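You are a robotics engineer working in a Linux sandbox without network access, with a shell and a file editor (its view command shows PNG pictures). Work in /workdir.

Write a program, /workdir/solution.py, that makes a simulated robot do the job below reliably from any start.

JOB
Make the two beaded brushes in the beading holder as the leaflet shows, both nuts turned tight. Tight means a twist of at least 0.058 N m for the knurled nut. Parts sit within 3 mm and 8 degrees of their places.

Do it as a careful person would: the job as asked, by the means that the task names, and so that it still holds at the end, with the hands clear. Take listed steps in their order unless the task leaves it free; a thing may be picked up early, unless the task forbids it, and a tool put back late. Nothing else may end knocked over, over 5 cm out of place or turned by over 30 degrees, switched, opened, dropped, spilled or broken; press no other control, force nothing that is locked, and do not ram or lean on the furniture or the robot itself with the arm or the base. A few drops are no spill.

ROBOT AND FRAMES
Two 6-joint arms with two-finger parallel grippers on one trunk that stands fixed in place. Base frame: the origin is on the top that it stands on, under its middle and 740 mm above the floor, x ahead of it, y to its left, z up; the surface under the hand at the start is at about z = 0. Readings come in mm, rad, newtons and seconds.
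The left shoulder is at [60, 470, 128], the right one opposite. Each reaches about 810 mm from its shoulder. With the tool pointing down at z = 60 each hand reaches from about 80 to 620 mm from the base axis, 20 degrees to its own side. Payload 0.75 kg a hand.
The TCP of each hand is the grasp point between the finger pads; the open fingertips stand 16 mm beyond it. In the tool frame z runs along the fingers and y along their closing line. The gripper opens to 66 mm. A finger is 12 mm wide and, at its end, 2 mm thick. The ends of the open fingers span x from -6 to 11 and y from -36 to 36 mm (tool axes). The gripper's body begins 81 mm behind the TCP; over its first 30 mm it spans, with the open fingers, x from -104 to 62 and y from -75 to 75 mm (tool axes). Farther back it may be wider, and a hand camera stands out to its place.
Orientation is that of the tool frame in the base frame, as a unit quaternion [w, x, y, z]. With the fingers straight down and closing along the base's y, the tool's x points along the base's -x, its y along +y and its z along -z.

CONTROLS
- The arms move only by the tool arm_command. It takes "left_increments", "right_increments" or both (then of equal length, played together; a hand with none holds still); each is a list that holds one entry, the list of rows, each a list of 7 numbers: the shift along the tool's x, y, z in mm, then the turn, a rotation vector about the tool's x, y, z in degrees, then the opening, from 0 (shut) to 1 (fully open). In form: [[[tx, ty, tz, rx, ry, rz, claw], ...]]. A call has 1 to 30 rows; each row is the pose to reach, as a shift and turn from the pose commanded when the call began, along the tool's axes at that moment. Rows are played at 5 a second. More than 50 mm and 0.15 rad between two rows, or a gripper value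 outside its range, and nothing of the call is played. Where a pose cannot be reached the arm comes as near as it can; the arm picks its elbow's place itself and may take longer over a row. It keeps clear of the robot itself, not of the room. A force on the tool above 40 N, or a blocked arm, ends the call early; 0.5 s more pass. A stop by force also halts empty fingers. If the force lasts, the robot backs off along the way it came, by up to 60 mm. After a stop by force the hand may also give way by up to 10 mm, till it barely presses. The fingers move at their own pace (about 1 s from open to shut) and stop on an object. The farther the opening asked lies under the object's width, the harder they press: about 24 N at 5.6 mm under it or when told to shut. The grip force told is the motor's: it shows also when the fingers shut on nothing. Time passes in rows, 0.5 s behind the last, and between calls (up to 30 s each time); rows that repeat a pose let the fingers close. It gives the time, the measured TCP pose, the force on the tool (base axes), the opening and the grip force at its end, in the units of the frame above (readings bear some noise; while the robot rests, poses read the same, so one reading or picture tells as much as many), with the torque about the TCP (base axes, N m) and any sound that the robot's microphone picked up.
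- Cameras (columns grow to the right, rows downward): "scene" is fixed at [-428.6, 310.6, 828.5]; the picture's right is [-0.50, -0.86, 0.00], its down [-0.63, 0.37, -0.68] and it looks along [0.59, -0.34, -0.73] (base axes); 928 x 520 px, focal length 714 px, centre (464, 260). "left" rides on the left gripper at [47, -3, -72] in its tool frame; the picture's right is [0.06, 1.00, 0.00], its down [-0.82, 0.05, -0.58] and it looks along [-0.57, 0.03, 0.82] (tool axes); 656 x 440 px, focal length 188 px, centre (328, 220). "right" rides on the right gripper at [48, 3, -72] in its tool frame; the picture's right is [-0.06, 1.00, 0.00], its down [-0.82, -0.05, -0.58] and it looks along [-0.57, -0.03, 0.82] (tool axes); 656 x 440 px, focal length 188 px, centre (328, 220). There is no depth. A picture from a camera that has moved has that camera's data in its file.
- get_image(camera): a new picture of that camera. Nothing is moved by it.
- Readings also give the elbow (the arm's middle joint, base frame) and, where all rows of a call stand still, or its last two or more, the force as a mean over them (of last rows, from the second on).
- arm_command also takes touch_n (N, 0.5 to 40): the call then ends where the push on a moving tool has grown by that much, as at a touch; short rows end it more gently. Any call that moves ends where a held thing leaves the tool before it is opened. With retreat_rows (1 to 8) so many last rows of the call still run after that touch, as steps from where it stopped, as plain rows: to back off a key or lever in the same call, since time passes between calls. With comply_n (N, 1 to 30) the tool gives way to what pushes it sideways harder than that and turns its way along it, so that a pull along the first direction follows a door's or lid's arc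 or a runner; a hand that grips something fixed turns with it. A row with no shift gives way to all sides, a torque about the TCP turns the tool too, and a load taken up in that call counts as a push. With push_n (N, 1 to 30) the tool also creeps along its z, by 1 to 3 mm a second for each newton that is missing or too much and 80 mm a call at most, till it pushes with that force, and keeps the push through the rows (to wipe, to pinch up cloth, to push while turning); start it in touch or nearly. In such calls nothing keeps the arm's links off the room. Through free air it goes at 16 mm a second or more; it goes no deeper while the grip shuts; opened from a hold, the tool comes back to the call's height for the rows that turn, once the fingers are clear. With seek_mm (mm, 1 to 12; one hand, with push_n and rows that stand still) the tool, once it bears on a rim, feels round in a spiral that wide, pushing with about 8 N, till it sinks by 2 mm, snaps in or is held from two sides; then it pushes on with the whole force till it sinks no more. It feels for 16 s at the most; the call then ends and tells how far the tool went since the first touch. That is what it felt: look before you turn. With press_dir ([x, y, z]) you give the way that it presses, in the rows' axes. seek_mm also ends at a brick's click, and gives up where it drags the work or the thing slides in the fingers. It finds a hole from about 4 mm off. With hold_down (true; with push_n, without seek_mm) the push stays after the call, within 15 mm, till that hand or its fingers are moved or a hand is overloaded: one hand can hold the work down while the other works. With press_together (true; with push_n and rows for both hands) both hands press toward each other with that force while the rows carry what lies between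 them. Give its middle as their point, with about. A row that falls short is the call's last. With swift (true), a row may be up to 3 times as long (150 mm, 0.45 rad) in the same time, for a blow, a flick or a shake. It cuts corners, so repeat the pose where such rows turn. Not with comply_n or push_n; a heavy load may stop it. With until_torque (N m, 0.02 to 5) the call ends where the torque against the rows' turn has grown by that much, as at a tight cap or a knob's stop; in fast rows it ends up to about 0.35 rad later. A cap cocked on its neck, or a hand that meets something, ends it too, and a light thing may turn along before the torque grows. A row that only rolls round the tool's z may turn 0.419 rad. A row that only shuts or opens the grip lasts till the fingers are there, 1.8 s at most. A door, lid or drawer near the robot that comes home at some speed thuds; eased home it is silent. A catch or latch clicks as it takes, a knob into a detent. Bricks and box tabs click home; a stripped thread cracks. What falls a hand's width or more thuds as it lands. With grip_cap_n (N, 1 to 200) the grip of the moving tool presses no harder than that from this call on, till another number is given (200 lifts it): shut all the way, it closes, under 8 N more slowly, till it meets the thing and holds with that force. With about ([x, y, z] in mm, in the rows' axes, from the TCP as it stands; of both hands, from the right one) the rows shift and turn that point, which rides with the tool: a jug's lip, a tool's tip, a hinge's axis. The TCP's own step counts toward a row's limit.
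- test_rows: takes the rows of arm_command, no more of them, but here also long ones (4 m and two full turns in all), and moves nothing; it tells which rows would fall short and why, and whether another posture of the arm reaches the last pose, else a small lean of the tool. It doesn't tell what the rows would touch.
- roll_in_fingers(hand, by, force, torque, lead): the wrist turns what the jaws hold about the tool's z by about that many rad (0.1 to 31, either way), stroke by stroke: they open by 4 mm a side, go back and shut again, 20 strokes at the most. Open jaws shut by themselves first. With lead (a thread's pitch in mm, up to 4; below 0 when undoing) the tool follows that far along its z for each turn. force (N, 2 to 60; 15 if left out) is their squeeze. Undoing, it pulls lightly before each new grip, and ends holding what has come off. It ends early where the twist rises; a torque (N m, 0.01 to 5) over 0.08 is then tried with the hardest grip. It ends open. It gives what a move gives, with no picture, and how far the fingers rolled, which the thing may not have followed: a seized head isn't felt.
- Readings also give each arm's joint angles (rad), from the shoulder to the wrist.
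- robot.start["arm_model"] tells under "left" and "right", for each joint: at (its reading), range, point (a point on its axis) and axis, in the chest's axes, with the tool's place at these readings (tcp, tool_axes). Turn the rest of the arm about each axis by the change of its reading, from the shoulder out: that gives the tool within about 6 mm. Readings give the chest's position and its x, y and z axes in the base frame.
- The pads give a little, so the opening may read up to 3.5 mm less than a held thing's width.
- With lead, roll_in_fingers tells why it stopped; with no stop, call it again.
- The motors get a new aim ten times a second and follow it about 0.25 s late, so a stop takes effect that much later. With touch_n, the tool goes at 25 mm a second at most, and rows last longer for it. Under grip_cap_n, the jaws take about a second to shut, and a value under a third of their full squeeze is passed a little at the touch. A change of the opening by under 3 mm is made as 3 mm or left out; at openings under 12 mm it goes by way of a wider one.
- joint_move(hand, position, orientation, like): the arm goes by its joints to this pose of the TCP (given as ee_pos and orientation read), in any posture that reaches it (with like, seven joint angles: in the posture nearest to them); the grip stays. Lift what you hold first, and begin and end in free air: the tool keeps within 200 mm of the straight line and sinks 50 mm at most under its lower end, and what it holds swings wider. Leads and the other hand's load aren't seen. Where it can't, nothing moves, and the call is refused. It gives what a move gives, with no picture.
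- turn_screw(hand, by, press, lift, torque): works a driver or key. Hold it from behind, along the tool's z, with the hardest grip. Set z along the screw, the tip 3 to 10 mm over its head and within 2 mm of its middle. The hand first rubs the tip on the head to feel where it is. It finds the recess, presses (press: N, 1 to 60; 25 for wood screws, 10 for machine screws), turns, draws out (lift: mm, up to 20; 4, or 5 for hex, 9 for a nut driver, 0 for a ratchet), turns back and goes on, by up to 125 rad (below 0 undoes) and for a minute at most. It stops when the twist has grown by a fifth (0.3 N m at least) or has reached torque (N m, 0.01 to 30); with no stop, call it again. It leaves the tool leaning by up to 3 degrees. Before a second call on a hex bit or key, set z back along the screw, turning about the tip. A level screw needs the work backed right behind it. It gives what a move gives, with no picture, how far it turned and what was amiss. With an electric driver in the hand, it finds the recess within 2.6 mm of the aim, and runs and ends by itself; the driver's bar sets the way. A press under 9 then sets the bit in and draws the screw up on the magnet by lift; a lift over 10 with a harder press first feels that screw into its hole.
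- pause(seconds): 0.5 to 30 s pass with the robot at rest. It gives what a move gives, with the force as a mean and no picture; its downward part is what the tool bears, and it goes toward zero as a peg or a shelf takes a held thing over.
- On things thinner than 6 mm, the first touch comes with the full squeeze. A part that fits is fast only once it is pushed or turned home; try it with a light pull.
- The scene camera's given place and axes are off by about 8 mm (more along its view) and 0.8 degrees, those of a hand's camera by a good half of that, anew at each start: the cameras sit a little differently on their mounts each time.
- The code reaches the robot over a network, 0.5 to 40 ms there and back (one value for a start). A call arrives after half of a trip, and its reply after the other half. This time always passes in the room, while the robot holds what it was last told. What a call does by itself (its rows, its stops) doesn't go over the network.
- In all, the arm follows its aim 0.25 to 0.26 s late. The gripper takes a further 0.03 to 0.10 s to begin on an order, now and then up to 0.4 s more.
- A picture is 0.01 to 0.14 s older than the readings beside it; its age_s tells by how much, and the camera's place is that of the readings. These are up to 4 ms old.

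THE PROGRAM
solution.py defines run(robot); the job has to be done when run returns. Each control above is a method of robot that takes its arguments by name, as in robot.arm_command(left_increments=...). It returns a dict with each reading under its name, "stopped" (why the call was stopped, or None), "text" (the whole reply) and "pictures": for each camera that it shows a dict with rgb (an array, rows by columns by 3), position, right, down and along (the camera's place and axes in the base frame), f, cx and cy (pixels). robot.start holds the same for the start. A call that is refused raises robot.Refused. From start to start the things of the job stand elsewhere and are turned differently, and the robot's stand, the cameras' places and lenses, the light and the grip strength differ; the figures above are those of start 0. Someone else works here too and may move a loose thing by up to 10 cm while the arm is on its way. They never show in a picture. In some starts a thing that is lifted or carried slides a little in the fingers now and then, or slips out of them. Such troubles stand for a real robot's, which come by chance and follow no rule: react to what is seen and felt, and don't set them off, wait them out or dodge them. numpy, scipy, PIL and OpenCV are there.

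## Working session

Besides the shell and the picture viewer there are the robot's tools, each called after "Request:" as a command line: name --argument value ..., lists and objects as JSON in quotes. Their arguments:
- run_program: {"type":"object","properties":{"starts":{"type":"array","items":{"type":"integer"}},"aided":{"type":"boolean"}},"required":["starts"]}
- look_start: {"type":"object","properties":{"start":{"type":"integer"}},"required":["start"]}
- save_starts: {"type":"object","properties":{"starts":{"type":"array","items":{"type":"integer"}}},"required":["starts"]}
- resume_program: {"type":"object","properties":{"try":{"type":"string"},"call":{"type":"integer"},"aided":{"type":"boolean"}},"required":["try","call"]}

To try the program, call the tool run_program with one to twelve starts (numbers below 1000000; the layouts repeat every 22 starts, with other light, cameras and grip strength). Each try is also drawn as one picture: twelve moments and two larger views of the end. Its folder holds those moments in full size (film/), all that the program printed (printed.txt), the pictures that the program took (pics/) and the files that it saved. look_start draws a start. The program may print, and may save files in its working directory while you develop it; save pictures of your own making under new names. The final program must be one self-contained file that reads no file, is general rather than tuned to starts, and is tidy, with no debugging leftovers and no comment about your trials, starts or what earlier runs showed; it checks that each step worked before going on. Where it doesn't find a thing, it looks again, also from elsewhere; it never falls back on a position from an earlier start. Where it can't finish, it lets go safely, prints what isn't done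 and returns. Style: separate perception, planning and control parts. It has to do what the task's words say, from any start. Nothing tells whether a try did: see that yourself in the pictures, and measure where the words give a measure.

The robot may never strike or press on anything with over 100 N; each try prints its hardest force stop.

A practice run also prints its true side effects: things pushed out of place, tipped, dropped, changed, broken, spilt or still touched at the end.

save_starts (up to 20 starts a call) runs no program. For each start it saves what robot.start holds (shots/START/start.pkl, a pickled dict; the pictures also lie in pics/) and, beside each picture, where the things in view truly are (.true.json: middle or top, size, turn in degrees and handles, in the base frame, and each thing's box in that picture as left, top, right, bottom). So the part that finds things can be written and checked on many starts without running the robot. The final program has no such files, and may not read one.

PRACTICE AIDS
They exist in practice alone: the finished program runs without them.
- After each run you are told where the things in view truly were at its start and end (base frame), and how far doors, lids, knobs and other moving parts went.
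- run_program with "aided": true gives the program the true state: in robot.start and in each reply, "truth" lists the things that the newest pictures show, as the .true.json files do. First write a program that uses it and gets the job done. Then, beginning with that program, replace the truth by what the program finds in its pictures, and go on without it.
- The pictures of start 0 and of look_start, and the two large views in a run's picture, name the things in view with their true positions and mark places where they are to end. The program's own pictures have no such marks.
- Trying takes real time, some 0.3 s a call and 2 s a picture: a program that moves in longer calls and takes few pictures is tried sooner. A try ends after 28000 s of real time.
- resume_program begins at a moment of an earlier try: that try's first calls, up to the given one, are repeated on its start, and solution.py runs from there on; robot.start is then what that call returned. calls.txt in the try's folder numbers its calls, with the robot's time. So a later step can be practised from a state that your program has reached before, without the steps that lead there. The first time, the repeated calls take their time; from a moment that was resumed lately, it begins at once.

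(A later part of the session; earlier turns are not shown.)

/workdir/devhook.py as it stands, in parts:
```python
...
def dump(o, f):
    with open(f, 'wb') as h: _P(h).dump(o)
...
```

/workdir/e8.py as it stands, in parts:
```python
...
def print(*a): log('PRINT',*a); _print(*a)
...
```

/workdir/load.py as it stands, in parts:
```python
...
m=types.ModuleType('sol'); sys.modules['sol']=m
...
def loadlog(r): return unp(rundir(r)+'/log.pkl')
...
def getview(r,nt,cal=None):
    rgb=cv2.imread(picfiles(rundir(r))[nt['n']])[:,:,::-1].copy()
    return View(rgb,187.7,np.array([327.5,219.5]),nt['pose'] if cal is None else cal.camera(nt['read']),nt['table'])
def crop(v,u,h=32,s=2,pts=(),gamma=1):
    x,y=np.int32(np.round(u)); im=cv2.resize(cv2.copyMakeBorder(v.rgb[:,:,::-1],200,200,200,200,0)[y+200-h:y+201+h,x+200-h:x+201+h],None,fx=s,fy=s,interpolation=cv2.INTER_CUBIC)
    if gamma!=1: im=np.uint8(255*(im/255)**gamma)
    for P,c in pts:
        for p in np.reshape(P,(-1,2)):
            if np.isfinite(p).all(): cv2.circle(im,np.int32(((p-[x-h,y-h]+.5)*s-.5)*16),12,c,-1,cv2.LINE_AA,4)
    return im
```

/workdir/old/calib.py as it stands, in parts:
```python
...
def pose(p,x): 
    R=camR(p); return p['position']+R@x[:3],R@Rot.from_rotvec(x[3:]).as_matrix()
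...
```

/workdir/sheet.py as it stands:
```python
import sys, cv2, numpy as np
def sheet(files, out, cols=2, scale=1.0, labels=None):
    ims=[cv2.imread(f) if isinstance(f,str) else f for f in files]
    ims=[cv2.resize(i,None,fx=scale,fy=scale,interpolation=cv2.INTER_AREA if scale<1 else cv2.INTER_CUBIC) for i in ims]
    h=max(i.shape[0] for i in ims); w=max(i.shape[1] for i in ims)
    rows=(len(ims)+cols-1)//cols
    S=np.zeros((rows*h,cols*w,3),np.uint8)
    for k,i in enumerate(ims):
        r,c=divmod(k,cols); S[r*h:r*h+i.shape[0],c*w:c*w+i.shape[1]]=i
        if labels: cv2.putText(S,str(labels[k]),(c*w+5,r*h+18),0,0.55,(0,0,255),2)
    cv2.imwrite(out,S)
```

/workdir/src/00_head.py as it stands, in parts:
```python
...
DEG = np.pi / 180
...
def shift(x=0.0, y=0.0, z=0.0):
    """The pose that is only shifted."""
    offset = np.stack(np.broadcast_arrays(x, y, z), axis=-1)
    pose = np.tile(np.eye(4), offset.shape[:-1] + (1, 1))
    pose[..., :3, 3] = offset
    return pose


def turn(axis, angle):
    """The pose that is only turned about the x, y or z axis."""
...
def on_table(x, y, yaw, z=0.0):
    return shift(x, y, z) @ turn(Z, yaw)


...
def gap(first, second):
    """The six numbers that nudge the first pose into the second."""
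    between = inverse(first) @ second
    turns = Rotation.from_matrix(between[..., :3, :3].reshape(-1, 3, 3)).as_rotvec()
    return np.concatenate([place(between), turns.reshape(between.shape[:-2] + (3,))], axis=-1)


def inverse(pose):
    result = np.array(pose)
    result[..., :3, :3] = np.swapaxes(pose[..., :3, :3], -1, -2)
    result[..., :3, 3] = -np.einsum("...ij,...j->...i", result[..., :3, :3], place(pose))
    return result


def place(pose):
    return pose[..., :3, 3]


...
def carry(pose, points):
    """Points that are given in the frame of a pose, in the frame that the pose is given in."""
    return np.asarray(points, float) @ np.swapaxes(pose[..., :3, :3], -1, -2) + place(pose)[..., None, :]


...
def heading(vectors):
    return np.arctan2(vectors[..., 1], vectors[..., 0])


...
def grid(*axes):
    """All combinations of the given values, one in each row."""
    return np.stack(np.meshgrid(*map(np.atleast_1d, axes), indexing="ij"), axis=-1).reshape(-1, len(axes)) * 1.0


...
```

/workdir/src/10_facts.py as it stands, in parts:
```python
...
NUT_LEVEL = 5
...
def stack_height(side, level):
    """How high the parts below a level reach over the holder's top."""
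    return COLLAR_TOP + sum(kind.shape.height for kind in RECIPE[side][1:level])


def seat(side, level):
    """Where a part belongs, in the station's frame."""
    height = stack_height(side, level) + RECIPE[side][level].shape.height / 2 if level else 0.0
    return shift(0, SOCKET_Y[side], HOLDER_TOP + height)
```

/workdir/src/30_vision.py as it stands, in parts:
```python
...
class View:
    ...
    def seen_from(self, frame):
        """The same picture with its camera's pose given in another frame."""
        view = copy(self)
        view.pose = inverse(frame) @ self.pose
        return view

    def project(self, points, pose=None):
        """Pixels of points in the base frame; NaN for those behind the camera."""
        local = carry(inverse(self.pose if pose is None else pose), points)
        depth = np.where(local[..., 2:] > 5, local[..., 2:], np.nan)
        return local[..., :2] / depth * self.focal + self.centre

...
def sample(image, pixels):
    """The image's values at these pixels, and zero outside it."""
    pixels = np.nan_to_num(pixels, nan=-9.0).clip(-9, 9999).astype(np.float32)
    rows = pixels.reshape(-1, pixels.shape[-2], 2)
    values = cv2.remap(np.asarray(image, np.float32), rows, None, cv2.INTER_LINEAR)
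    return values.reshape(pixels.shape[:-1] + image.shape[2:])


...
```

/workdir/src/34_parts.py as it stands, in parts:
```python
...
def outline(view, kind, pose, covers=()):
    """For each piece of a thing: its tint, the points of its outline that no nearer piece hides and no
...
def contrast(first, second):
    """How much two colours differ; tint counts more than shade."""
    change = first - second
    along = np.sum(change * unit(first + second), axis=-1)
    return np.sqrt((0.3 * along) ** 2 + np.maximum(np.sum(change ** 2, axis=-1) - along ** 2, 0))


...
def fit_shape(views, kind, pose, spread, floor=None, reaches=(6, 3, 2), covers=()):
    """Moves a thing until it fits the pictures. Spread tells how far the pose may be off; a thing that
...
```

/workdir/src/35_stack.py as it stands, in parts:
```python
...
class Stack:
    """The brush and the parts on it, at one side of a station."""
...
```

```bash
cd /workdir && cat src/50_control.py src/60_bench.py src/62_finder.py
```

```text
# ======================================================================================================
# CONTROL
# ======================================================================================================

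class Interrupted(Trouble):
    """A move has ended before its goal."""


class Stopped(Interrupted):
    """A move has met something."""


def reading_pose(reading, hand):
    pose = shift(*reading[f"{hand}_ee_pos"])
    pose[:3, :3] = Rotation.from_quat(np.roll(reading[f"{hand}_orientation"], -1)).as_matrix()
    return pose


def timed(chain, postures, speed):
    """Rows along a dense path, at a share of the top speed, with a soft start and a soft end."""
    steps = gap(*(chain.tool(part) for part in (postures[:-1], postures[1:])))
    progress = np.r_[0, np.cumsum(np.maximum(length(steps[:, :3]) / 40, length(steps[:, 3:]) / 0.12) / speed + 1e-9)]
    count = int(np.ceil(progress[-1] + min(1.6, progress[-1])))
    pace = np.minimum(1, 0.35 * np.minimum(np.arange(count), np.arange(count)[::-1]) + 0.3)
    while progress[-1] > pace.sum():
        pace = np.insert(pace, len(pace) // 2, pace.max())
    marks = np.cumsum(pace) / pace.sum() * progress[-1]
    return np.stack([np.interp(marks, progress, column) for column in postures.T], axis=-1)


class Arm:
    """Moves one arm by its true joint angles. Each joint rests short of its aim, by its sag and by its
    friction against the way it last went; the aim leads by that much, and what is left is learnt."""
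    SAG = np.array([0.0, 3.6e-3, 3.0e-3, 0.0, 0.0, 0.0])
    FRICTION = np.array([3.5e-3, 10e-3, 9e-3, 6e-3, 6e-3, 6e-3])
    LOADED_FRICTION = np.array([0.0, 1.3e-3, 1.0e-3, 0.0, 0.0, 0.0])
    STILL = 0.9e-3
    FRICTION_FORCE = 9.0

    def __init__(self, robot, name):
        self.robot, self.name = robot, name
        start = robot.start
        self.nominal = Chain(start["arm_model"][name], start["chest position"][Z])
        given_seat = inverse(reading_pose(start, name)) @ picture_pose(start["pictures"][name])
        self.calibration = Calibration(self.nominal, given_seat)
        self.chain = self.calibration.chain
        self.table_colour = None
        self.learnt = np.zeros((3, 6))
        self.way = np.zeros(6, int)
        self.take_reading(start)
        self.opening, self.load = self.width, NO_LOAD
        self.aim, self.aim_is_known = self.read, False

    def take_reading(self, reply):
        """The joint angles are refined by the TCP's place, which is told more finely."""
        self.reply = {key: value for key, value in reply.items() if key != "pictures"}
        joints = np.array(reply[f"{self.name}_joint angles"])[JOINTS]
        position, jacobian = slopes(lambda q: place(self.nominal.tool(q)), joints)
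        self.read = joints + np.linalg.pinv(jacobian) @ (reply[f"{self.name}_ee_pos"] - position)
        self.width = reply[f"{self.name}_grip_width"]

    @property
    def joints(self):
        return self.read + self.calibration.error(self.read)

    @property
    def tool(self):
        return self.chain.tool(self.joints)

    def call(self, control, **arguments):
        try:
            reply = getattr(self.robot, control)(**arguments)
        except self.robot.Refused as refusal:
            raise Interrupted(f"{control} was refused") from refusal
        self.take_reading(reply)
        return reply

    def look(self):
        picture = self.robot.get_image(camera=self.name)["pictures"][self.name]
        view = View.of(picture, self.calibration.camera(self.read), self.table_colour)
        self.table_colour = view.table
        return view

    def lead(self, joints, way):
        weight = self.chain.weight(joints)
        friction = self.FRICTION + self.LOADED_FRICTION * np.abs(weight)
        return -self.SAG * weight + way * friction + self.learnt[way, np.arange(6)]

    def lose_aim(self):
        self.aim, self.aim_is_known = self.read, False
        self.way = np.zeros(6, int)

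    def restore_aim(self):
        """In free air: commands a pose outright, so that increments count from a known one again."""
        if not self.aim_is_known:
            aim = self.read + self.lead(self.read, self.way)
            pose = self.nominal.tool(aim)
            with suppress(Interrupted):
                self.call("joint_move", hand=self.name, position=place(pose).tolist(),
                          orientation=np.roll(Rotation.from_matrix(pose[:3, :3]).as_quat(), 1).tolist(),
                          like=np.insert(aim, 2, 0.0).tolist())
                self.aim, self.aim_is_known = aim, True

    def increments(self, aims, base):
        steps = gap(self.chain.tool(base), self.chain.tool(aims))
        for before, step in zip(steps, steps[1:]):
            other_way = step[3:] - 2 * np.pi * unit(step[3:])
            step[3:] = min((step[3:], other_way), key=lambda spin: length(spin - before[3:]))
        claw = np.full(len(steps), np.clip(self.opening / FULL_OPENING, 0, 1))
        return {f"{self.name}_increments": [np.c_[steps[:, :3], steps[:, 3:] / DEG, claw].tolist()]}

    def send(self, aims, **options):
        """Plays rows of aims, each call of them within half a turn of its start."""
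        aims = self.within_row_limits(aims)
        for part in np.array_split(aims, (len(aims) - 1) // 24 + 1):
            self.play(part, **options)

    def play(self, aims, **options):
        reply = self.call("arm_command", **self.increments(aims, self.aim), **options)
        self.aim = aims[-1]
        if reply["stopped"] or "out of reach" in reply["text"]:
            self.lose_aim()
            raise Stopped(reply["stopped"]) if reply["stopped"] else Interrupted("out of reach")

    def within_row_limits(self, aims):
        rows = [self.aim]
        for aim in aims:
            step = gap(*self.chain.tool(np.array([rows[-1], aim])))
            count = int(max(length(step[:3]) / 47, length(step[3:]) / 0.14)) + 1
            rows.extend(np.linspace(rows[-1], aim, count + 1)[1:])
        return np.array(rows[1:])

    def follow(self, postures, learn=True, **options):
        """Plays one row for each posture. Leave learn off where the tool may touch something."""
        wanted = self.calibration.as_read(postures)
        ways, anchor, way = [], self.read.copy(), np.zeros(6, int)
        for row in wanted:
            moves = np.abs(row - anchor) > self.STILL
            way = np.where(moves, np.sign(row - anchor), way).astype(int)
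            anchor = np.where(moves, row, anchor)
            ways.append(way)
        self.send(wanted + self.lead(wanted, np.array(ways)), **options)
        self.way = way
        if learn and self.aim_is_known and not self.bears:
            self.learnt[way, np.arange(6)] += np.clip(wanted[-1] - self.read, -0.012, 0.012) * np.abs(way) * (0.8 if len(postures) < 3 else 0.3)
            self.learnt[0] = self.learnt[1:].mean(axis=0)

    def travel(self, path, speed=1.0):
        self.restore_aim()
        legs = [timed(self.chain, between(a, b, 4.0), speed) for a, b in zip(path, path[1:])]
        self.follow(np.vstack(legs))

    def glide(self, goal, speed=0.4, learn=True, **options):
        """Takes the tool straight to a pose."""
        postures = straight(self.chain, self.tool, goal)
        if np.isnan(postures).any() or np.abs(np.diff(postures, axis=0)).max() > 0.5:
            raise Interrupted("out of reach")
        self.follow(timed(self.chain, postures, speed), learn, **options)

    def miss(self, goal):
        """How far the fingertips are from where a pose puts them, in base axes."""
        return (carry(goal, [FINGERTIP]) - carry(self.tool, [FINGERTIP]))[0]

    @property
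    def bears(self):
        """Whether something under the tool pushes harder than the joints' friction could feign."""
        return self.reply[f"{self.name}_wrist_force"][Z] > self.FRICTION_FORCE

    def ease_off(self):
        """Takes the push off a tool that bears on something."""
        self.follow(self.chain.solve(shift(z=0.8) @ self.tool)[None], learn=False)

    def settle(self, goal, across=0.6, upright=1.5, tries=5):
        """Corrects the tool until it is at a pose or bears on something; tells whether it got there."""
        for attempt in range(tries + 1):
            miss = self.miss(goal)
            if self.bears and miss[Z] < -0.3:
                self.ease_off()
                return False
            if max(length(miss[:2]) / across, abs(miss[Z]) / upright) <= 1 + 0.2 * max(attempt - 1, 0):
                return True
            if attempt < tries:
                self.follow(self.chain.solve(goal)[None])
        return False

    def grip(self, opening, **options):
        """Sets the opening and waits for the fingers; gives the width that they come to."""
        self.opening = opening
        self.send(self.aim[None], **options)
        return self.width

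    @property
    def wrist(self):
        """The last joint's angle, counted clockwise as seen along the fingers."""
        return self.chain.mirror * self.read[5]

    def roll(self, angle, per_row=0.4, **options):
        """Turns the last joint alone, clockwise as seen along the fingers."""
        spin = np.zeros(6)
        spin[5] = self.chain.mirror * angle
        aims = np.linspace(self.aim, self.aim + spin, int(abs(angle) / per_row) + 2)[1:]
        self.way = np.where(spin == 0, self.way, np.sign(spin)).astype(int)
        self.play(aims, **options)

    def twist(self):
        """The torque that the tool meets against a clockwise turn, with the wrist's friction in it."""
        return -np.dot(self.reply[f"{self.name}_moment"], axis_of(self.tool, Z))

    def refuses(self, postures):
        """Whether the robot itself would fall short on a way through these postures."""
        aims = self.calibration.as_read(postures)
        return "fall short" in str(self.robot.test_rows(**self.increments(aims, self.aim)))
# ======================================================================================================
# JOB: getting about and getting to know the table
# ======================================================================================================

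# Along the station toward the arm, the TCP's height, the yaw from the arm's own heading, and the tilt.
CALIBRATION_VIEWS = [(along, height, yaw * DEG, tilt * DEG) for along, height, yaw, tilt in (
    (230, 210, 0, -10), (230, 150, 70, -15), (150, 160, 140, -10), (60, 170, 70, 5), (30, 180, 0, -5),
    (170, 130, 0, 25), (130, 150, -70, 10), (120, 170, -130, -10), (150, 150, 0, -30), (260, 80, 0, 0))]
VIEW_SHIFTS = np.array(sorted(grid((0, -30, 30, -60, 60), (0, -40, 40), (0, 30, 60, 100)), key=length))


class Bench:
    """The two arms and the layout. One arm moves at a time, while the other is parked."""

    def __init__(self, robot):
        self.robot = robot
        self.arms = {name: Arm(robot, name) for name in ("left", "right")}
        self.blocked = {name: [] for name in self.arms}
        self.layout = self.planner = None

    def other(self, arm):
        return next(each for each in self.arms.values() if each is not arm)

    def space(self, arm):
        other = self.other(arm)
        solids = self.layout.solids() + arm_solids(other.chain, other.joints)
        return Space(arm.chain, solids, max(arm.opening, arm.width), arm.load)

    def drive(self, arm, posture):
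        """Takes an arm to a posture. One that meets something on its way goes back and avoids that place."""
        for margin, speed in ((22.0, 1.0), (13.0, 0.6), (6.0, 0.3)) if np.isfinite(posture).all() else ():
            path = plan_path(self.space(arm), arm.joints, posture, margin, self.blocked[arm.name])
            if path is None:
                continue
            try:
                arm.travel(path, speed * (0.8 if len(arm.load) else 1.0))
            except Stopped:
                self.blocked[arm.name].append(arm.joints)
                arm.travel(way_back(path, arm.joints), 0.5)
                raise
            return
        raise Interrupted(f"the {arm.name} arm finds no way")

    def is_parked(self, arm):
        return length((arm.joints - parking(arm.chain)) * JOINT_LEVERS) < 60

    def park(self, arm):
        if not self.is_parked(arm):
            self.drive(arm, parking(arm.chain))

    def go(self, arm, posture):
        self.park(self.other(arm))
        self.drive(arm, posture)

    def rise(self, arm):
        """Draws the hand straight up until it has room, or as far as that helps."""
        lifts = shift(z=np.arange(0, 101, 10.0)) @ arm.tool
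        room = self.space(arm).clearance(arm.chain.solve(lifts))
        arm.glide(lifts[np.argmax(np.minimum(room, 35))], 0.3, learn=False)

    def find_furniture(self):
        """Sets up the layout from the scene camera; gives its support for the station and the leaflet."""
        picture = self.robot.get_image(camera="scene")["pictures"]["scene"]
        scene = View.of(picture, picture_pose(picture))
        station, station_support = find_station(scene)
        leaflet, leaflet_support = find_leaflet(scene, station)
        self.layout = Layout(station, leaflet, [arm.chain.shoulder for arm in self.arms.values()])
        self.planner = Planner(self.layout, {name: arm.chain for name, arm in self.arms.items()})
        return station_support, leaflet_support

    def survey(self):
        """Finds the station and calibrates the arms on it; gives the pictures taken meanwhile."""
        if min(self.find_furniture()) < 0.6:
            for arm in self.arms.values():
                self.park(arm)
            if self.find_furniture()[0] < 0.5:
                raise Trouble("the holder can't be found")
        surveyor = Surveyor(self.layout.station, {name: arm.calibration for name, arm in self.arms.items()})
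        shots = [(arm, *shot) for arm in self.arms.values() for shot in self.calibrate(arm, surveyor)]
        for arm, joints_read, view in shots:
            view.pose = arm.calibration.camera(joints_read)
        return [view for _, _, view in shots]

    def calibrate(self, arm, surveyor):
        """Looks at the station from several postures and yields the joints' readings with the pictures."""
        side = np.sign(carry(inverse(self.layout.station), [arm.chain.shoulder])[0, Y])
        self.park(self.other(arm))
        for extra_height in (0, 40):
            for along, height, yaw, tilt in CALIBRATION_VIEWS:
                middle = carry(self.layout.station, [(0, side * along, height + extra_height)])[0]
                yaw = heading(middle - arm.chain.shoulder) + np.sign(arm.chain.shoulder[Y]) * yaw
                postures = arm.chain.solve(tool_down(middle + VIEW_SHIFTS, yaw, tilt))
                roomy = self.space(arm).clearance(postures) > 40
                if not roomy.any():
                    continue
                try:
                    self.drive(arm, postures[np.argmax(roomy)])
                except Interrupted:
                    continue
                view = arm.look()
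                fix = fix_camera(view, *surveyor.expect(arm.name, arm.read), True)
                if fix:
                    surveyor.add(arm.name, arm.read, fix)
                    self.layout.station = surveyor.station()
                yield arm.read, view
            if surveyor.count(arm.name) >= 7:
                return
        raise Trouble(f"the {arm.name} camera can't make out the holder")
# ======================================================================================================
# JOB: looking for things
# ======================================================================================================

class Finder:
    """Keeps the stock up to date with the hands' cameras."""
    CLOSE, WIDE = 140.0, 200.0

    def __init__(self, bench, views):
        self.bench, self.layout, self.stock = bench, bench.layout, bench.layout.stock
        self.coverage = Coverage(self.layout)
        self.focus = place(self.layout.station)
        self.take_in(views)

    def take_in(self, views):
        screens = self.layout.screens()
        self.stock.update(views, self.layout.station, screens)
        for view in views:
            self.coverage.add(view, screens)

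    def look_at(self, spot, distance, wanted_slant, earlier=()):
        """A picture of a spot from another side than the earlier views; None if no arm can take one."""
        options = []
        for name, arm in self.bench.arms.items():
            postures, costs = self.bench.planner.viewpoints(
                name, arm.opening, spot, distance, wanted_slant, [view.eye for view in earlier])
            costs = costs + length((postures - arm.joints) * JOINT_LEVERS) / 60 + length(spot - arm.chain.shoulder) / 12
            options += [(cost, arm, posture) for cost, posture in zip(costs, postures)]
        for _, arm, posture in sorted(options, key=lambda option: option[0])[:12:4]:
            try:
                self.bench.go(arm, posture)
            except Interrupted:
                continue
            return arm.look()
        return None

    def inspect(self, thing):
        """Looks closely at what lies where a thing was seen, and enters that in its place."""
        tint, spot, views, showing, match = thing.kind.tint, thing.mark, [], [], None
        for wanted_slant in np.array((20, 35, 35)) * DEG:
            view = self.look_at(spot, self.CLOSE * (1.25 if thing.kind.shape is BRUSH else 1), wanted_slant, views)
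            if view is None:
                break
            views.append(view)
            spot, is_shown = spot_of(view, tint, spot, self.layout.station, self.layout.screens())
            if is_shown:
                showing.append(view)
                match = identify(showing, tint, spot, self.layout.station)
            if is_certain(match, len(showing)) or (not showing and len(views) == 2):
                break
        self.stock.forget(thing)
        if match:
            self.stock.enter(Thing(match.kind, match.pose, match.score, self.CLOSE, inspected=True))
        else:
            self.stock.refuted.append((tint, spot))
        self.take_in(views)
        return self.stock.at(match.pose) if match else None

    def search(self, radius=np.inf):
        """Takes one look at the unseen part of the table round the focus; tells whether any was left."""
        spot = self.coverage.next_spot(self.focus, radius)
        if spot is not None:
            view = self.look_at(spot, self.WIDE, 15 * DEG)
            self.take_in([view] if view else [])
            self.coverage.mark(spot, 25 if view else 60, True)
        return spot is not None

    def miss(self, spot):
        """Takes note that a thing has gone from a place, so that the search begins anew there."""
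        self.focus = spot
        self.coverage.mark(spot, np.inf, False)
        self.stock.refuted.clear()

    def locate(self, kind):
        """A thing of this kind, just inspected."""
        for _ in range(2):
            for _ in range(70):
                candidates = self.stock.of_kind(kind) or self.stock.mistakable_for(kind)
                if candidates:
                    thing = self.inspect(candidates[0])
                    if thing and thing.kind is kind:
                        return thing
                    if thing is None and candidates[0].inspected:
                        self.miss(candidates[0].middle)
                elif not self.search():
                    break
            self.miss(self.focus)
            for thing in self.stock.things:
                thing.inspected = False
        raise Trouble(f"no {kind.name} can be found")

    def is_mounted(self, side, level, view=None):
        """Whether the part that belongs at this seat is there; a picture at hand is tried first."""
        stack, views = self.layout.stack(side), []
        spot = place(self.layout.seat(side, 0)) + (stack_height(side, level + 1) + 6) * UP
        for _ in range(3):
            view = view or self.look_at(spot, 150, 25 * DEG, views)
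            if view is None:
                break
            if stack.has(view, level):
                return True
            views, view = views + [view], None
        return False

    def lifts_stack(self, arm, side):
        """Raises a hand a little, and tells whether the brush under it has come along."""
        before = arm.look()
        arm.glide(shift(z=13) @ arm.tool, 0.2, learn=False)
        return self.layout.stack(side).comes_along(before, arm.look())

    def cube_skew(self, side):
        """How far a mounted cube is turned from square with the holder."""
        stack, views = self.layout.stack(side), []
        for _ in range(5):
            view = self.look_at(place(stack.seat(CUBE_LEVELS[side])), 105, 50 * DEG, views)
            views += [view] if view else []
            skew = stack.cube_skew(views) if len(views) > 1 else None
            if skew is not None:
                return skew
        raise Trouble(f"the cube on the {side} brush can't be made out")
```

```bash
cd /workdir && cat load.py devhook.py t62.py t9.py t16.py; ls runs | tail -30
```

```text
"""dev: exec the sources into one namespace"""
import glob, sys, types, pickle, json
m=types.ModuleType('sol'); sys.modules['sol']=m
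for f in sorted(glob.glob('/workdir/src/*.py')): exec(compile(open(f).read(),f,'exec'),m.__dict__)
globals().update({k:v for k,v in m.__dict__.items() if not k.startswith('__')})
from sheet import sheet
np.set_printoptions(precision=2,suppress=True,linewidth=190)
class U(pickle.Unpickler):
    def find_class(s,mod,name):
        if mod.split('.')[0] not in('numpy','builtins','collections','scipy','copyreg') and name in m.__dict__: return m.__dict__[name]
        return super().find_class(mod,name)
def unp(f): return U(open(f,'rb')).load()
def truth0(s):
    th={}
    for f in glob.glob(f'/workdir/shots/{s}/pics/*.true.json'):
        for t in json.load(open(f))['things']: th[t['name'],tuple(t['centre'])]=t
    return list(th.values())
class U2(pickle.Unpickler):
    def persistent_load(s,p): return None if p[0]=='robot' else KINDS[p[1]] if p[0]=='kind' else m.__dict__[p[1]]
def unp(f): return U2(open(f,'rb')).load()
def rundir(r):
    return r if '/' in r else sorted(glob.glob(f'/workdir/runs/*_start{r}' if r.isdigit() else f'/workdir/runs/{r}'))[-1]
def loadlog(r): return unp(rundir(r)+'/log.pkl')
import functools
@functools.cache
def picfiles(d):
    calls,notes=unp(d+'/log.pkl'); files=sorted((f for f in glob.glob(d+'/pics/*.png') if not f.split('/')[-1].startswith('000')),key=lambda f:int(f.split('/')[-1].split('_')[0]))
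    hand=[f for f in files if 'scene' not in f]; V=[n for n in notes if n['kind']=='view']
    return {n['n']:f for n,f in zip(V[::-1],hand[::-1])} if len(hand)>=len(V) else {n['n']:f for n,f in zip(V,hand)}
def getview(r,nt,cal=None):
    rgb=cv2.imread(picfiles(rundir(r))[nt['n']])[:,:,::-1].copy()
    return View(rgb,187.7,np.array([327.5,219.5]),nt['pose'] if cal is None else cal.camera(nt['read']),nt['table'])
def crop(v,u,h=32,s=2,pts=(),gamma=1):
    x,y=np.int32(np.round(u)); im=cv2.resize(cv2.copyMakeBorder(v.rgb[:,:,::-1],200,200,200,200,0)[y+200-h:y+201+h,x+200-h:x+201+h],None,fx=s,fy=s,interpolation=cv2.INTER_CUBIC)
    if gamma!=1: im=np.uint8(255*(im/255)**gamma)
    for P,c in pts:
        for p in np.reshape(P,(-1,2)):
            if np.isfinite(p).all(): cv2.circle(im,np.int32(((p-[x-h,y-h]+.5)*s-.5)*16),12,c,-1,cv2.LINE_AA,4)
    return im


# ---------------------------------------------------------------- dev only
import pickle, time, sys, traceback, io
np.set_printoptions(precision=2, suppress=True, linewidth=190)
_LOG = open('log.txt', 'w'); _print = print
def log(*a):
    _print(f'[{_D.n} {_D.clock:.0f}s]', *a, file=_LOG, flush=True)
class _Dev:
    n = 0; clock = 0; calls = []; notes = []; truth = {}
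_D = _Dev()
class _Proxy:
    def __init__(s, r):
        s._r = r; s.start = r.start; s.Refused = r.Refused
        _D.calls.append(('start', None, s._slim(r.start)))
    def _slim(s, o):
        o = dict(o)
        if 'pictures' in o: o['pictures'] = {c: {k: v for k, v in p.items() if k != 'rgb'} for c, p in o['pictures'].items()}
        for t in o.get('truth') or []: _D.truth[t['name']] = t
        return o
    def __getattr__(s, name):
        if name.startswith('_'): raise AttributeError(name)
        def f(**k):
            _D.n += 1
            o = getattr(s._r, name)(**k)
            _D.calls.append((name, k, s._slim(o))); _D.clock = o.get('clock', _D.clock)
            if o.get('stopped'): log('STOPPED', name, o['stopped'])
            if name not in ('get_image', 'test_rows'):
                for l in o['text'].split('\n'):
                    if not l.startswith(('left_', 'right_', 'chest', 'clock', 'left joints allow', 'right joints allow', 'truth', 'stops so far', 'stopped in')) and l.strip(): log('TEXT', name, l[:300])
            return o
        return f
class _P(pickle.Pickler):
    def persistent_id(s, o):
        if isinstance(o, _Proxy): return ('robot',)
        if isinstance(o, Kind): return ('kind', o.name)
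        if isinstance(o, Shape): return ('class', next(k for k in ('ROUND','DISC','BARREL','CUBE','NUT','BRUSH') if globals()[k] is o))
        if isinstance(o, type) and globals().get(o.__name__) is o and o.__module__ == __name__: return ('class', o.__name__)
    def reducer_override(s, o):
        if isinstance(o, View): return View, (o.rgb, o.focal, o.centre, o.pose, o.table)
        return NotImplemented
class _U(pickle.Unpickler):
    def persistent_load(s, p): return _D.proxy if p[0] == 'robot' else KINDS[p[1]] if p[0] == 'kind' else globals()[p[1]]
def dump(o, f):
    with open(f, 'wb') as h: _P(h).dump(o)
def note(kind, **k):
    _D.notes.append(dict(kind=kind, n=_D.n, **k))
def checkpoint(job, name):
    dump((job, _D.n), f'ck_{name}.pkl'); log('CHECKPOINT', name, 'call', _D.n)
def restore(path):
    job, _D.n = _U(open(path, 'rb')).load(); return job
def _wrap(cls, name, after):
    f = cls[name] if isinstance(cls, dict) else getattr(cls, name)
    def g(*a, **k):
        r = f(*a, **k); after(r, *a, **k); return r
    if isinstance(cls, dict): cls[name] = g
    else: setattr(cls, name, g)
_wrap(Arm, 'look', lambda v, a: note('view', hand=a.name, read=a.read.copy(), pose=v.pose, table=v.table, width=a.width, tool=a.tool))
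_wrap(Arm, 'follow', lambda r, a, P, learn=True, **k: note('follow', hand=a.name, read=a.read.copy(), aim=a.aim.copy(), way=a.way.copy(), known=a.aim_is_known, learn=learn, rows=len(P), err=P[-1] - a.joints, miss=a.miss(a.chain.tool(P[-1])), weight=a.chain.weight(a.read)))
_real_run = globals().get('run')
def run(robot):
    _D.proxy = _Proxy(robot); t = time.time()
    import threading, os
    def _dog(): log('WATCHDOG'); traceback.print_stack(sys._current_frames()[_me], file=_LOG); _LOG.flush(); os._exit(3)
    _me = threading.get_ident(); _w = threading.Timer(globals().get('LIMIT', 3300), _dog); _w.daemon = True; _w.start()
    try:
        dev_main(_D.proxy)
    except BaseException:
        traceback.print_exc(file=_LOG); _LOG.flush(); _print(traceback.format_exc()[-200:])
    finally:
        _w.cancel(); dump((_D.calls, _D.notes), 'log.pkl'); _print(f'calls {_D.n} clock {_D.clock:.0f} real {time.time() - t:.0f}')
from load import *
import collections
R=collections.defaultdict(list)
for d in sorted(glob.glob('runs/02[4-7]_*')):
    try: calls,notes=loadlog(d)
    except Exception: continue
    V={n['n']:n for n in notes if n['kind']=='view'}; ref=None
    for n in notes:
        if n['kind']=='again': ref=None
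        if n['kind']=='held' and (len(sys.argv)<2 or sys.argv[1] in n['thing'].name):
            v=getview(d,V[n['n']]).seen_from(n['tool']); k=n['thing']; p=find_held(v,k,n['guess'])
            if p is None: R[k.name].append((np.nan,)*4); continue
            mid=[BRISTLES_MIDDLE/2*UP*(k.shape is BRUSH)]; f=lambda q: carry(q,mid)[0]
            ray=unit(f(n['guess'])-v.eye); e=f(p)-f(n['guess']); ref=p if ref is None else ref; e2=f(p)-f(ref)
            R[k.name].append((e@ray,length(np.cross(e,ray)),e2@ray,length(np.cross(e2,ray))))
            if R[k.name][-1][3]>(2.5 if k.shape is BRUSH else 1.7): print(d,n['n'],k.name,np.round(R[k.name][-1],1))
for k,r in R.items(): r=np.abs(r); print(k,len(r),np.isnan(r[:,0]).sum(),np.nanpercentile(r,50,axis=0),np.nanpercentile(r,95,axis=0),np.nanmax(r,axis=0))
from load import *
r=sys.argv[1]; calls,notes=loadlog(r); want=list(map(int,sys.argv[2:]))
V=[n for n in notes if n['kind']=='view']
print([n['n'] for n in V])
ims=[]
for n in V:
    if n['n'] in want or (want[0]<0 and n['n'] in [x['n'] for x in V[want[0]:]]):
        v=getview(r,n); ims.append(v.rgb[:,:,::-1].copy()); cv2.putText(ims[-1],str(n['n']),(10,30),0,1,(255,255,255),2)
sheet(ims,'v/a.png',3 if len(ims)>4 else 2)
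from load import *
r=sys.argv[1]; a,b=map(int,sys.argv[2:4]); calls,notes=loadlog(r)
F={n['n']:n for n in notes if n['kind']=='follow'}
for i in range(a,b+1):
    name,k,o=calls[i]
    if name in('get_image','test_rows'): print(i,name); continue
    h=next((x for x in('left','right') if x+'_increments' in k or k.get('hand')==x),'left')
    rows=k.get(h+'_increments',[[[0]*7]])[0]
    print(i,name,len(rows),np.round(rows[-1],1),'pos',o[h+'_ee_pos'],'F',o[h+'_wrist_force'],'w',o[h+'_grip_width'],'miss',F[i]['miss'].round(1) if i in F else '',o['stopped'] and 'STOP')
024_start17
024_start18
024_start19
024_start20
024_start21
025_start0
026_start12
026_start14
026_start19
026_start21
027_start110
027_start111
027_start112
027_start113
027_start114
027_start115
027_start116
027_start117
032_start118
032_start119
032_start120
032_start121
032_start122
032_start123
032_start124
032_start125
032_start126
032_start127
032_start128
032_start129
```

```bash
cd /workdir && cat > t65.py <<'E'
from load import *
import collections
out=[]
for d in sorted(glob.glob('runs/02[4-7]_*')+glob.glob('runs/032_*')):
    try: calls,notes=loadlog(d)
    except Exception: continue
    V=[n for n in notes if n['kind']=='view']
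    for n in notes:
        if n['kind']=='along':
            a,b=[x for x in V if x['n']<=n['n']][-2:]
            before,after=getview(d,a),getview(d,b); s=Stack(n['station'],n['side'])
            foot = place(s.seat(0)); facing = on_table(*foot[:2], heading(before.eye - foot), foot[Z])
            points = carry(facing, grid(9, (-4, -2, 0, 2, 4), np.arange(0, stack_height(s.side, NUT_LEVEL) - 6, 1.5)))
            colours = sample(before.colour, before.project(points))
            moved, stayed = (contrast(colours, sample(after.colour, view.project(points))).mean() for view in (before, after))
            out.append((d,n['n'],a['width'],moved,stayed,(after.eye-before.eye)[2]))
pickle.dump(out,open('along.pkl','wb'))
for o in sorted(out,key=lambda o:o[3]/o[4]):
    if o[2]<25: print(o[0],o[1],np.round(o[2:],1),round(o[3]/o[4],2))
r=np.array([o[3]/o[4] for o in out if o[2]>=25]); print(len(r),np.sort(r)[:12])
E
python t65.py; sed -n '/CHECKPOINT right5/,/CHECKPOINT/p' runs/032_start123/log.txt | cut -c1-200 | head -90
```

```text
runs/032_start119 441 [15.7  1.7 47.  12.9] 0.04
runs/026_start21 567 [15.7  1.7 38.1 11.5] 0.04
runs/032_start128 505 [15.9  1.7 37.6  8.7] 0.05
runs/032_start118 588 [16.   2.  43.2 14.6] 0.05
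runs/024_start21 956 [15.7  1.9 42.1 12.2] 0.05
runs/024_start12 367 [16.6  1.6 34.4 12.3] 0.05
runs/032_start121 372 [15.8  1.8 36.6 14.5] 0.05
runs/032_start124 496 [15.7  2.7 55.8 14. ] 0.05
runs/032_start122 299 [16.6  1.5 31.1 12.9] 0.05
runs/024_start15 833 [16.7  1.7 34.3 10.2] 0.05
runs/026_start19 465 [15.7  2.  39.7 13.1] 0.05
runs/027_start111 460 [16.4  1.9 37.4 13.4] 0.05
runs/024_start13 481 [15.9  2.5 47.6 14.7] 0.05
runs/027_start112 458 [15.7  2.4 44.8 11.6] 0.05
runs/032_start120 338 [15.8  1.6 30.7 14.1] 0.05
runs/027_start116 344 [16.8  1.6 29.8 11.2] 0.05
runs/032_start127 299 [16.8  1.8 32.6 13.4] 0.05
runs/024_start17 541 [16.   2.2 39.1 14.1] 0.06
runs/032_start119 316 [15.7  2.2 38.9 17.1] 0.06
runs/027_start114 376 [16.9  2.  34.6 13.5] 0.06
runs/024_start15 341 [15.6  2.1 35.2 13.2] 0.06
runs/027_start115 470 [15.8  2.5 40.1 11.4] 0.06
runs/027_start117 448 [15.9  1.6 26.8 12.4] 0.06
runs/027_start117 577 [16.8  2.4 37.9 13.4] 0.06
runs/026_start21 412 [15.7  1.9 30.6 12.2] 0.06
runs/032_start121 616 [15.8  2.7 41.1 11.7] 0.07
runs/032_start125 463 [15.8  2.8 42.8 14.9] 0.07
runs/024_start20 355 [15.8  2.7 39.7 13.3] 0.07
runs/024_start18 541 [15.7  2.9 42.8 10. ] 0.07
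runs/024_start12 603 [15.8  2.8 39.  11.5] 0.07
runs/024_start20 734 [15.7  3.4 46.4 12. ] 0.07
runs/032_start126 413 [16.2  2.6 35.  12.6] 0.07
runs/032_start127 505 [15.6  2.9 39.2 11.6] 0.07
runs/032_start122 482 [15.8  2.8 36.4 12.4] 0.08
runs/032_start120 523 [15.8  3.2 41.6  9.5] 0.08
runs/024_start21 553 [15.7  1.6 20.1 12.8] 0.08
runs/024_start16 389 [15.6  2.  26.  12.8] 0.08
runs/032_start128 383 [15.6  1.5 19.  13.9] 0.08
runs/024_start16 575 [15.8  2.9 36.8 11.9] 0.08
runs/032_start124 365 [15.7  1.5 18.8 10.9] 0.08
runs/026_start12 471 [15.8  3.6 43.4 14.2] 0.08
runs/026_start19 313 [16.8  1.5 18.5 12.7] 0.08
runs/027_start111 344 [15.5  1.7 19.7 13.6] 0.08
runs/032_start129 309 [16.2  1.6 19.  12.5] 0.09
runs/027_start116 551 [16.8  3.6 41.3 12. ] 0.09
runs/027_start114 620 [15.8  3.6 40.  13.8] 0.09
runs/024_start19 309 [15.8  1.6 17.4 13.5] 0.09
runs/024_start17 322 [16.8  2.8 29.5 13.3] 0.09
runs/032_start123 605 [15.8  2.1 22.  12.7] 0.1
runs/024_start18 359 [15.7  1.8 17.6 12. ] 0.1
runs/032_start129 548 [15.7  4.7 44.7 10.4] 0.11
runs/026_start14 388 [16.7  1.9 16.8 11.6] 0.11
runs/024_start13 339 [15.9  2.1 18.4 12.4] 0.12
runs/032_start126 293 [16.8  3.7 31.  12.4] 0.12
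runs/032_start125 341 [15.8  4.  31.7  9.7] 0.12
runs/026_start14 489 [15.8  6.6 48.6 13. ] 0.14
runs/027_start112 341 [15.7  2.2 16.4 11.9] 0.14
runs/024_start19 473 [15.7  5.  35.8 12.6] 0.14
runs/032_start123 353 [16.3  2.5 16.9 12.7] 0.15
runs/027_start115 351 [16.8  5.3 34.8 14.5] 0.15
runs/026_start12 348 [15.8  4.  25.5 14.7] 0.16
runs/032_start118 348 [16.   4.5 26.5 12.4] 0.17
runs/032_start123 487 [15.8  8.2 12.4 14.4] 0.66
runs/032_start123 548 [15.8 11.5  8.6 13.1] 1.35
runs/032_start123 523 [15.8 12.1  7.7 13.3] 1.56
runs/032_start123 472 [15.8 38.6 16.4 20. ] 2.35
runs/032_start123 536 [15.8 15.5  3.1 11.8] 5.05
231 [3.15 3.62 3.68 3.85 3.99 4.09 4.29 4.29 4.37 4.42 4.44 4.51]
[444 684s] CHECKPOINT right5 call 444
[449 696s] inspect knurled nut [ 206. -400.    9.] -> knurled nut [ 206.6 -399.9    8.3] q 1.11 no truth
[449 696s] == knurled nut right cost 12 right take [ 206.7 -399.9   18.3] yaw 60 slant 0 put [163.1   7.4 154.5] yaw 120 slant 0
[452 703s] again knurled nut [ 206.5 -399.8    8.5] o 0.80 b 1.00 no truth [-0.1  0.2  0.2 -0.   0.  -0. ]
[457 708s] grip 0.0 16.6
[458 708s] held [ 1.2 -0.  -1.3  0.1 -0.2  0. ] w 16.6 blind: no truth
[460 710s] held [ 1.1 -0.  -1.8  0.1 -1.8 -0. ] w 16.6 blind: no truth
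[463 717s] held [ 1.2 -0.  -2.  -0.  -1.8 -0. ] w 16.6 blind: no truth
[463 717s] offset [ 0.7  0.6 -0.1]
[468 722s] PROBE knurled nut True [-6.5 -1.9  3.5] 13.5
[469 728s]   roll 5.31 wrist 2.74 twist 0.03
[472 729s] along False []
[473 729s] held [-5.  -0.2  4.1 -0.1 -3.9  0. ] w 15.8 blind: no truth
[473 729s] PRINT The knurled nut seems to have slid in the fingers.
[478 744s] held [ 0.2 -0.  -0.3 -0.1 -4.1 -0. ] w 15.8 blind: no truth
[478 744s] offset [-0.2 -0.1 -0. ]
[483 749s] PROBE knurled nut True [-0.4 -1.8  7.1] 16.2
[484 754s]   roll 5.58 wrist 2.74 twist 0.0
[487 756s] along True []
[491 760s] mounted right 5 False no truth
[493 762s] mounted right 5 False no truth
[497 772s] mounted right 5 False no truth
[499 775s] search True [163.   7. 144.] 0.1
[501 779s] search True [163.   7. 144.] 0.19
[505 786s] inspect knurled nut [166.  65.  76.] -> knurled nut [164.5  64.4  76.2] q 0.68 no truth
[505 786s] == knurled nut left cost 39 right take [164.5  64.4  86.2] yaw 75 slant 0 put [163.1   7.4 154.5] yaw 75 slant 0
[508 799s] again knurled nut [165.3  65.5  76.1] o 0.28 b 0.50 no truth [ 0.8  1.1 -0.  -0.  -0.  -0. ]
[512 802s] grip 0.0 16.3
[513 802s] held None w 16.3 blind: no truth
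[515 804s] held [ 0.1 -0.4 -2.9  0.   6.4  0. ] w 16.3 blind: no truth
[517 807s] held [ 0.1 -0.6 -2.3  0.1  2.6 -0. ] w 16.3 blind: no truth
[517 807s] offset [ 0.2 -0.6 -0.1]
[519 810s] PROBE knurled nut True [0.3 1.7 4.1] 14.5
[520 815s]   roll 5.44 wrist 2.75 twist 0.01
[523 816s] along False []
[524 816s] held [ 0.9 -0.1 -5.1 -0.   4.6  0. ] w 15.8 blind: no truth
[529 831s] held [-0.6 -0.8 -2.6  0.   3.5 -0. ] w 15.8 blind: no truth
[529 831s] offset [-0.1 -0.5 -0. ]
[532 835s] PROBE knurled nut True [0.  0.2 4.3] 3.3
[533 840s]   roll 5.44 wrist 2.74 twist -0.01
[536 841s] along False []
[537 841s] held [ 0.3  0.  -4.5  0.   2.9  0. ] w 15.8 blind: no truth
[542 857s] held None w 15.8 blind: no truth
[542 857s] offset [ 0.2 -0.7 -0. ]
[544 860s] PROBE knurled nut True [-0.7  2.   4.3] 12.2
[545 865s]   roll 5.43 wrist 2.74 twist 0.01
[548 866s] along False []
[549 866s] held [ 1.  -0.1 -5.4  0.1  4.5  0. ] w 15.8 blind: no truth
[550 867s] PRINT Trouble with the knurled nut: the nut doesn't catch the thread.
[553 872s] held [ 0.5 -0.1 -4.9  0.   1.7  0. ] w 15.8 blind: no truth
[563 890s] inspect knurled nut [ 23. 150.   9.] -> knurled nut [ 24.7 150.5   8.8] q 0.98 no truth
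[563 890s] == knurled nut left cost 56 None take [ 21.6 155.7  19.3] yaw -60 slant 49 put [ 46.1 219.3  14.5] yaw -75 slant 41
[565 894s] again knurled nut [ 24.1 151.    8.6] o 0.77 b 1.00 no truth [ 0.2  0.3  0.7  1.6  0.  -0. ]
[569 898s] grip 0.0 16.3
[570 898s] held [-0.8  0.1 -0.8 -0.   1.1 -0. ] w 16.3 blind: no truth
[572 900s] held [ 0.3 -0.1  0.5  0.1  1.3  0.2] w 16.3 blind: no truth
[575 906s] held [ 1.   0.1 -1.1 -0.  -2.2 -0. ] w 16.3 blind: no truth
[583 918s] inspect knurled nut [ 43. 230.   9.] -> knurled nut [ 42.5 230.5   8.7] q 1.12 no truth
[583 918s] == knurled nut left cost 0 right take [ 42.5 230.5  18.7] yaw -165 slant 0 put [163.1   7.4 154.5] yaw -150 slant 0
[585 921s] again knurled nut [ 42.5 230.4   8.5] o 0.78 b 1.00 no truth [ 0.  -0.1 -0.2 -0.  -0.  -0. ]
[589 925s] grip 0.0 15.8
[590 925s] held [-1.2  0.1 -1.1 -0.   0.2 -0. ] w 15.8 blind: no truth
[592 927s] held [ 1.5 -0.1 -1.9 -0.1 -0.4 -0. ] w 15.8 blind: no truth
[596 938s] held [ 0.6  0.1 -0.3  0.1  3.3 -0. ] w 15.8 blind: no truth
[596 938s] offset [ 0.5 -1.2 -0.1]
[601 944s] PROBE knurled nut True [0.1 0.8 4.6] 12.0
[602 949s]   roll 5.43 wrist 2.74 twist 0.01
[605 950s] along True []
[609 954s] mounted right 5 True no truth
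[626 975s] grip 0.0 15.8
[627 984s]   roll 5.5 wrist 2.72 twist 0.02
[633 992s] grip 0.0 15.8
[634 999s]   roll 5.5 wrist 2.72 twist 0.02
[637 1005s] grip 0.0 15.8
[638 1011s]   roll 5.5 wrist 2.74 twist 0.03
[643 1018s] grip 0.0 15.9
[644 1025s]   roll 5.5 wrist 2.72 twist 0.05
[648 1031s] grip 0.0 15.8
[649 1038s]   roll 5.5 wrist 2.72 twist -0.02
[654 1045s] grip 0.0 15.8
[655 1054s] STOPPED arm_command stopped in row 22 (left hand): the torque grew by the amount asked; the commanded pose is now the measured one
[660 1060s] grip 0.0 16.6
[664 1064s] twists True 0.006 [0.01, -0.01, -0.0, 0.02, 0.05, 0.13, 0.14, 0.12] 12
[668 1066s] along False []
[674 1084s] cube 2 skew -14.1 []
[679 1096s] grip 0.0 16.5
[682 1098s] twists True 0.006 [0.09, 0.12, 0.16] 3
[683 1099s]   roll -0.29 wrist -1.55 twist -0.03
[687 1102s] along False []
[693 1120s] cube 2 skew 0.1 []
```

```bash
cd /workdir && cat > t66.py <<'E'
from load import *
r=sys.argv[1]; calls,notes=loadlog(r); want=list(map(int,sys.argv[2:]))
V={n['n']:n for n in notes if n['kind']=='view'}
ims=[]
for n in notes:
    if n['kind']=='held' and n['n'] in want:
        v=getview(r,V[n['n']]).seen_from(n['tool']); k=n['thing']; g=n['guess']
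        u=v.project([place(g)])[0]; res=[]
        for t in (0,-30,30,-60,60,-90,90):
            g2=shift(*place(g))@turn(Y,t*DEG)@shift(*-place(g))@g
            mt=fit_shape([v],k,g2,(3,0.4,3,0.01,0.15,0.01),None,(8,5,3,2)); res.append(mt)
            print(n['n'],t,round(mt.outline,2),round(mt.bore,2),(gap(shift(*place(g)),mt.pose@inverse(g)@shift(*place(g)))*[1,1,1,57.3,57.3,57.3]).round(1))
        best=max(res,key=lambda m:m.score)
        pts=[(px,(0,255,0)) for _,_,px,_ in outline(v,k,best.pose)]+[(px,(0,0,255)) for _,_,px,_ in outline(v,k,res[0].pose)]
        ims+= [crop(v,u,40,4),crop(v,u,40,4,pts)]
sheet(ims,'v/a.png',4)
E
python t66.py 032_start123 463 473 478 517 524 596
```

```text
463 0 0.78 -0.74 [ 1.3 -0.  -2.1 -0.  -2.  -0. ]
463 -30 0.52 -0.37 [  3.7  -0.1  -4.9   0.  -44.6   0. ]
463 30 0.71 0.88 [-2.   0.   2.7  0.1 20.7 -0. ]
463 -60 0.78 0.86 [  1.7   0.    0.7   0.1 -64.3   0. ]
463 60 0.56 0.0 [ 0.3 -0.  -1.3 -0.1 44.1  0. ]
463 -90 0.78 0.58 [  0.2  -0.    4.2   0.1 -83.8   0. ]
463 90 0.67 -1.0 [ -1.9  -0.1   2.2   0.  105.3  -0. ]
473 0 0.57 0.41 [ -3.2  -0.1   2.6  -0.  -14.8  -0. ]
473 -30 0.58 1.0 [ -0.   -0.1  -1.8  -0.  -30.3   0. ]
473 30 0.35 0.0 [-4.7 -0.3  3.8  0.  48.  -0. ]
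473 -60 0.56 1.0 [ -2.5  -0.    2.6   0.1 -46.9   0. ]
473 60 0.41 0.0 [-0.2 -0.  -2.1  0.1 62.  -0.1]
473 -90 0.41 0.0 [  -3.4    0.1    5.7    0.1 -108.5    0.1]
473 90 0.38 0.0 [-2.2 -0.4  0.5 -0.  70.9  0. ]
478 0 0.43 -0.5 [ 0.5  0.  -0.4 -0.1 -5.3 -0. ]
478 -30 0.45 0.95 [  3.3   0.   -3.5   0.  -29.3  -0. ]
478 30 0.37 0.0 [-3.6 -0.2  4.5 -0.  36.3  0. ]
478 -60 0.41 0.88 [  0.9   0.1   1.4   0.  -55.4   0. ]
478 60 0.37 0.0 [ 0.5 -0.3 -0.5  0.1 55.8 -0. ]
478 -90 0.4 0.36 [  0.7   0.2   0.8  -0.1 -80.   -0.1]
478 90 0.39 0.0 [-0.7 -0.2  1.1 -0.  83.4 -0. ]
517 0 0.49 0.63 [-0.9 -0.6 -0.8  0.1  7.9 -0. ]
517 -30 0.51 0.21 [  3.8  -0.4  -5.9   0.1 -51.3   0. ]
517 30 0.6 0.0 [-0.8 -0.2 -1.7  0.  36.2  0. ]
517 -60 0.48 0.09 [  0.4  -0.2   1.4   0.  -71.    0. ]
517 60 0.72 0.0 [ 0.2 -0.3 -3.2 -0.  46.1  0. ]
517 -90 0.61 0.12 [  1.   -0.1   1.2  -0.  -91.1  -0. ]
517 90 0.73 -1.0 [-0.5 -0.3 -1.4 -0.  88.8  0. ]
524 0 0.5 0.5 [ 0.6 -0.  -4.8  0.   6.8  0. ]
524 -30 0.43 0.56 [ -1.4   0.2  -3.3   0.1 -35.7   0. ]
524 30 0.61 0.58 [-1.   0.  -2.9 -0.1 29.5  0. ]
524 -60 0.53 0.35 [  1.    0.2  -1.1  -0.  -73.7  -0.1]
524 60 0.59 0.0 [-0.2 -0.2 -4.4 -0.1 42.1  0. ]
524 -90 0.57 0.36 [  1.1   0.2  -0.8  -0.1 -86.8  -0. ]
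524 90 0.66 -1.0 [-0.4  0.  -3.3 -0.1 89.1  0.1]
596 0 0.77 -0.29 [ 0.6  0.1 -0.4  0.1  3.5 -0. ]
596 -30 0.59 -1.0 [  6.   -0.4  -7.4  -0.  -20.3  -0. ]
596 30 0.78 0.43 [-0.7  0.2  1.4  0.2 10.6 -0. ]
596 -60 0.64 0.79 [  2.    0.    1.   -0.4 -62.6  -0.2]
596 60 0.44 0.0 [ 0.4  0.1 -0.5  0.  45.7  0. ]
596 -90 0.65 0.82 [  1.   -0.1   3.2  -0.1 -81.6  -0. ]
596 90 0.74 -1.0 [ -1.3   0.5   2.1  -0.1 102.5   0.1]
```

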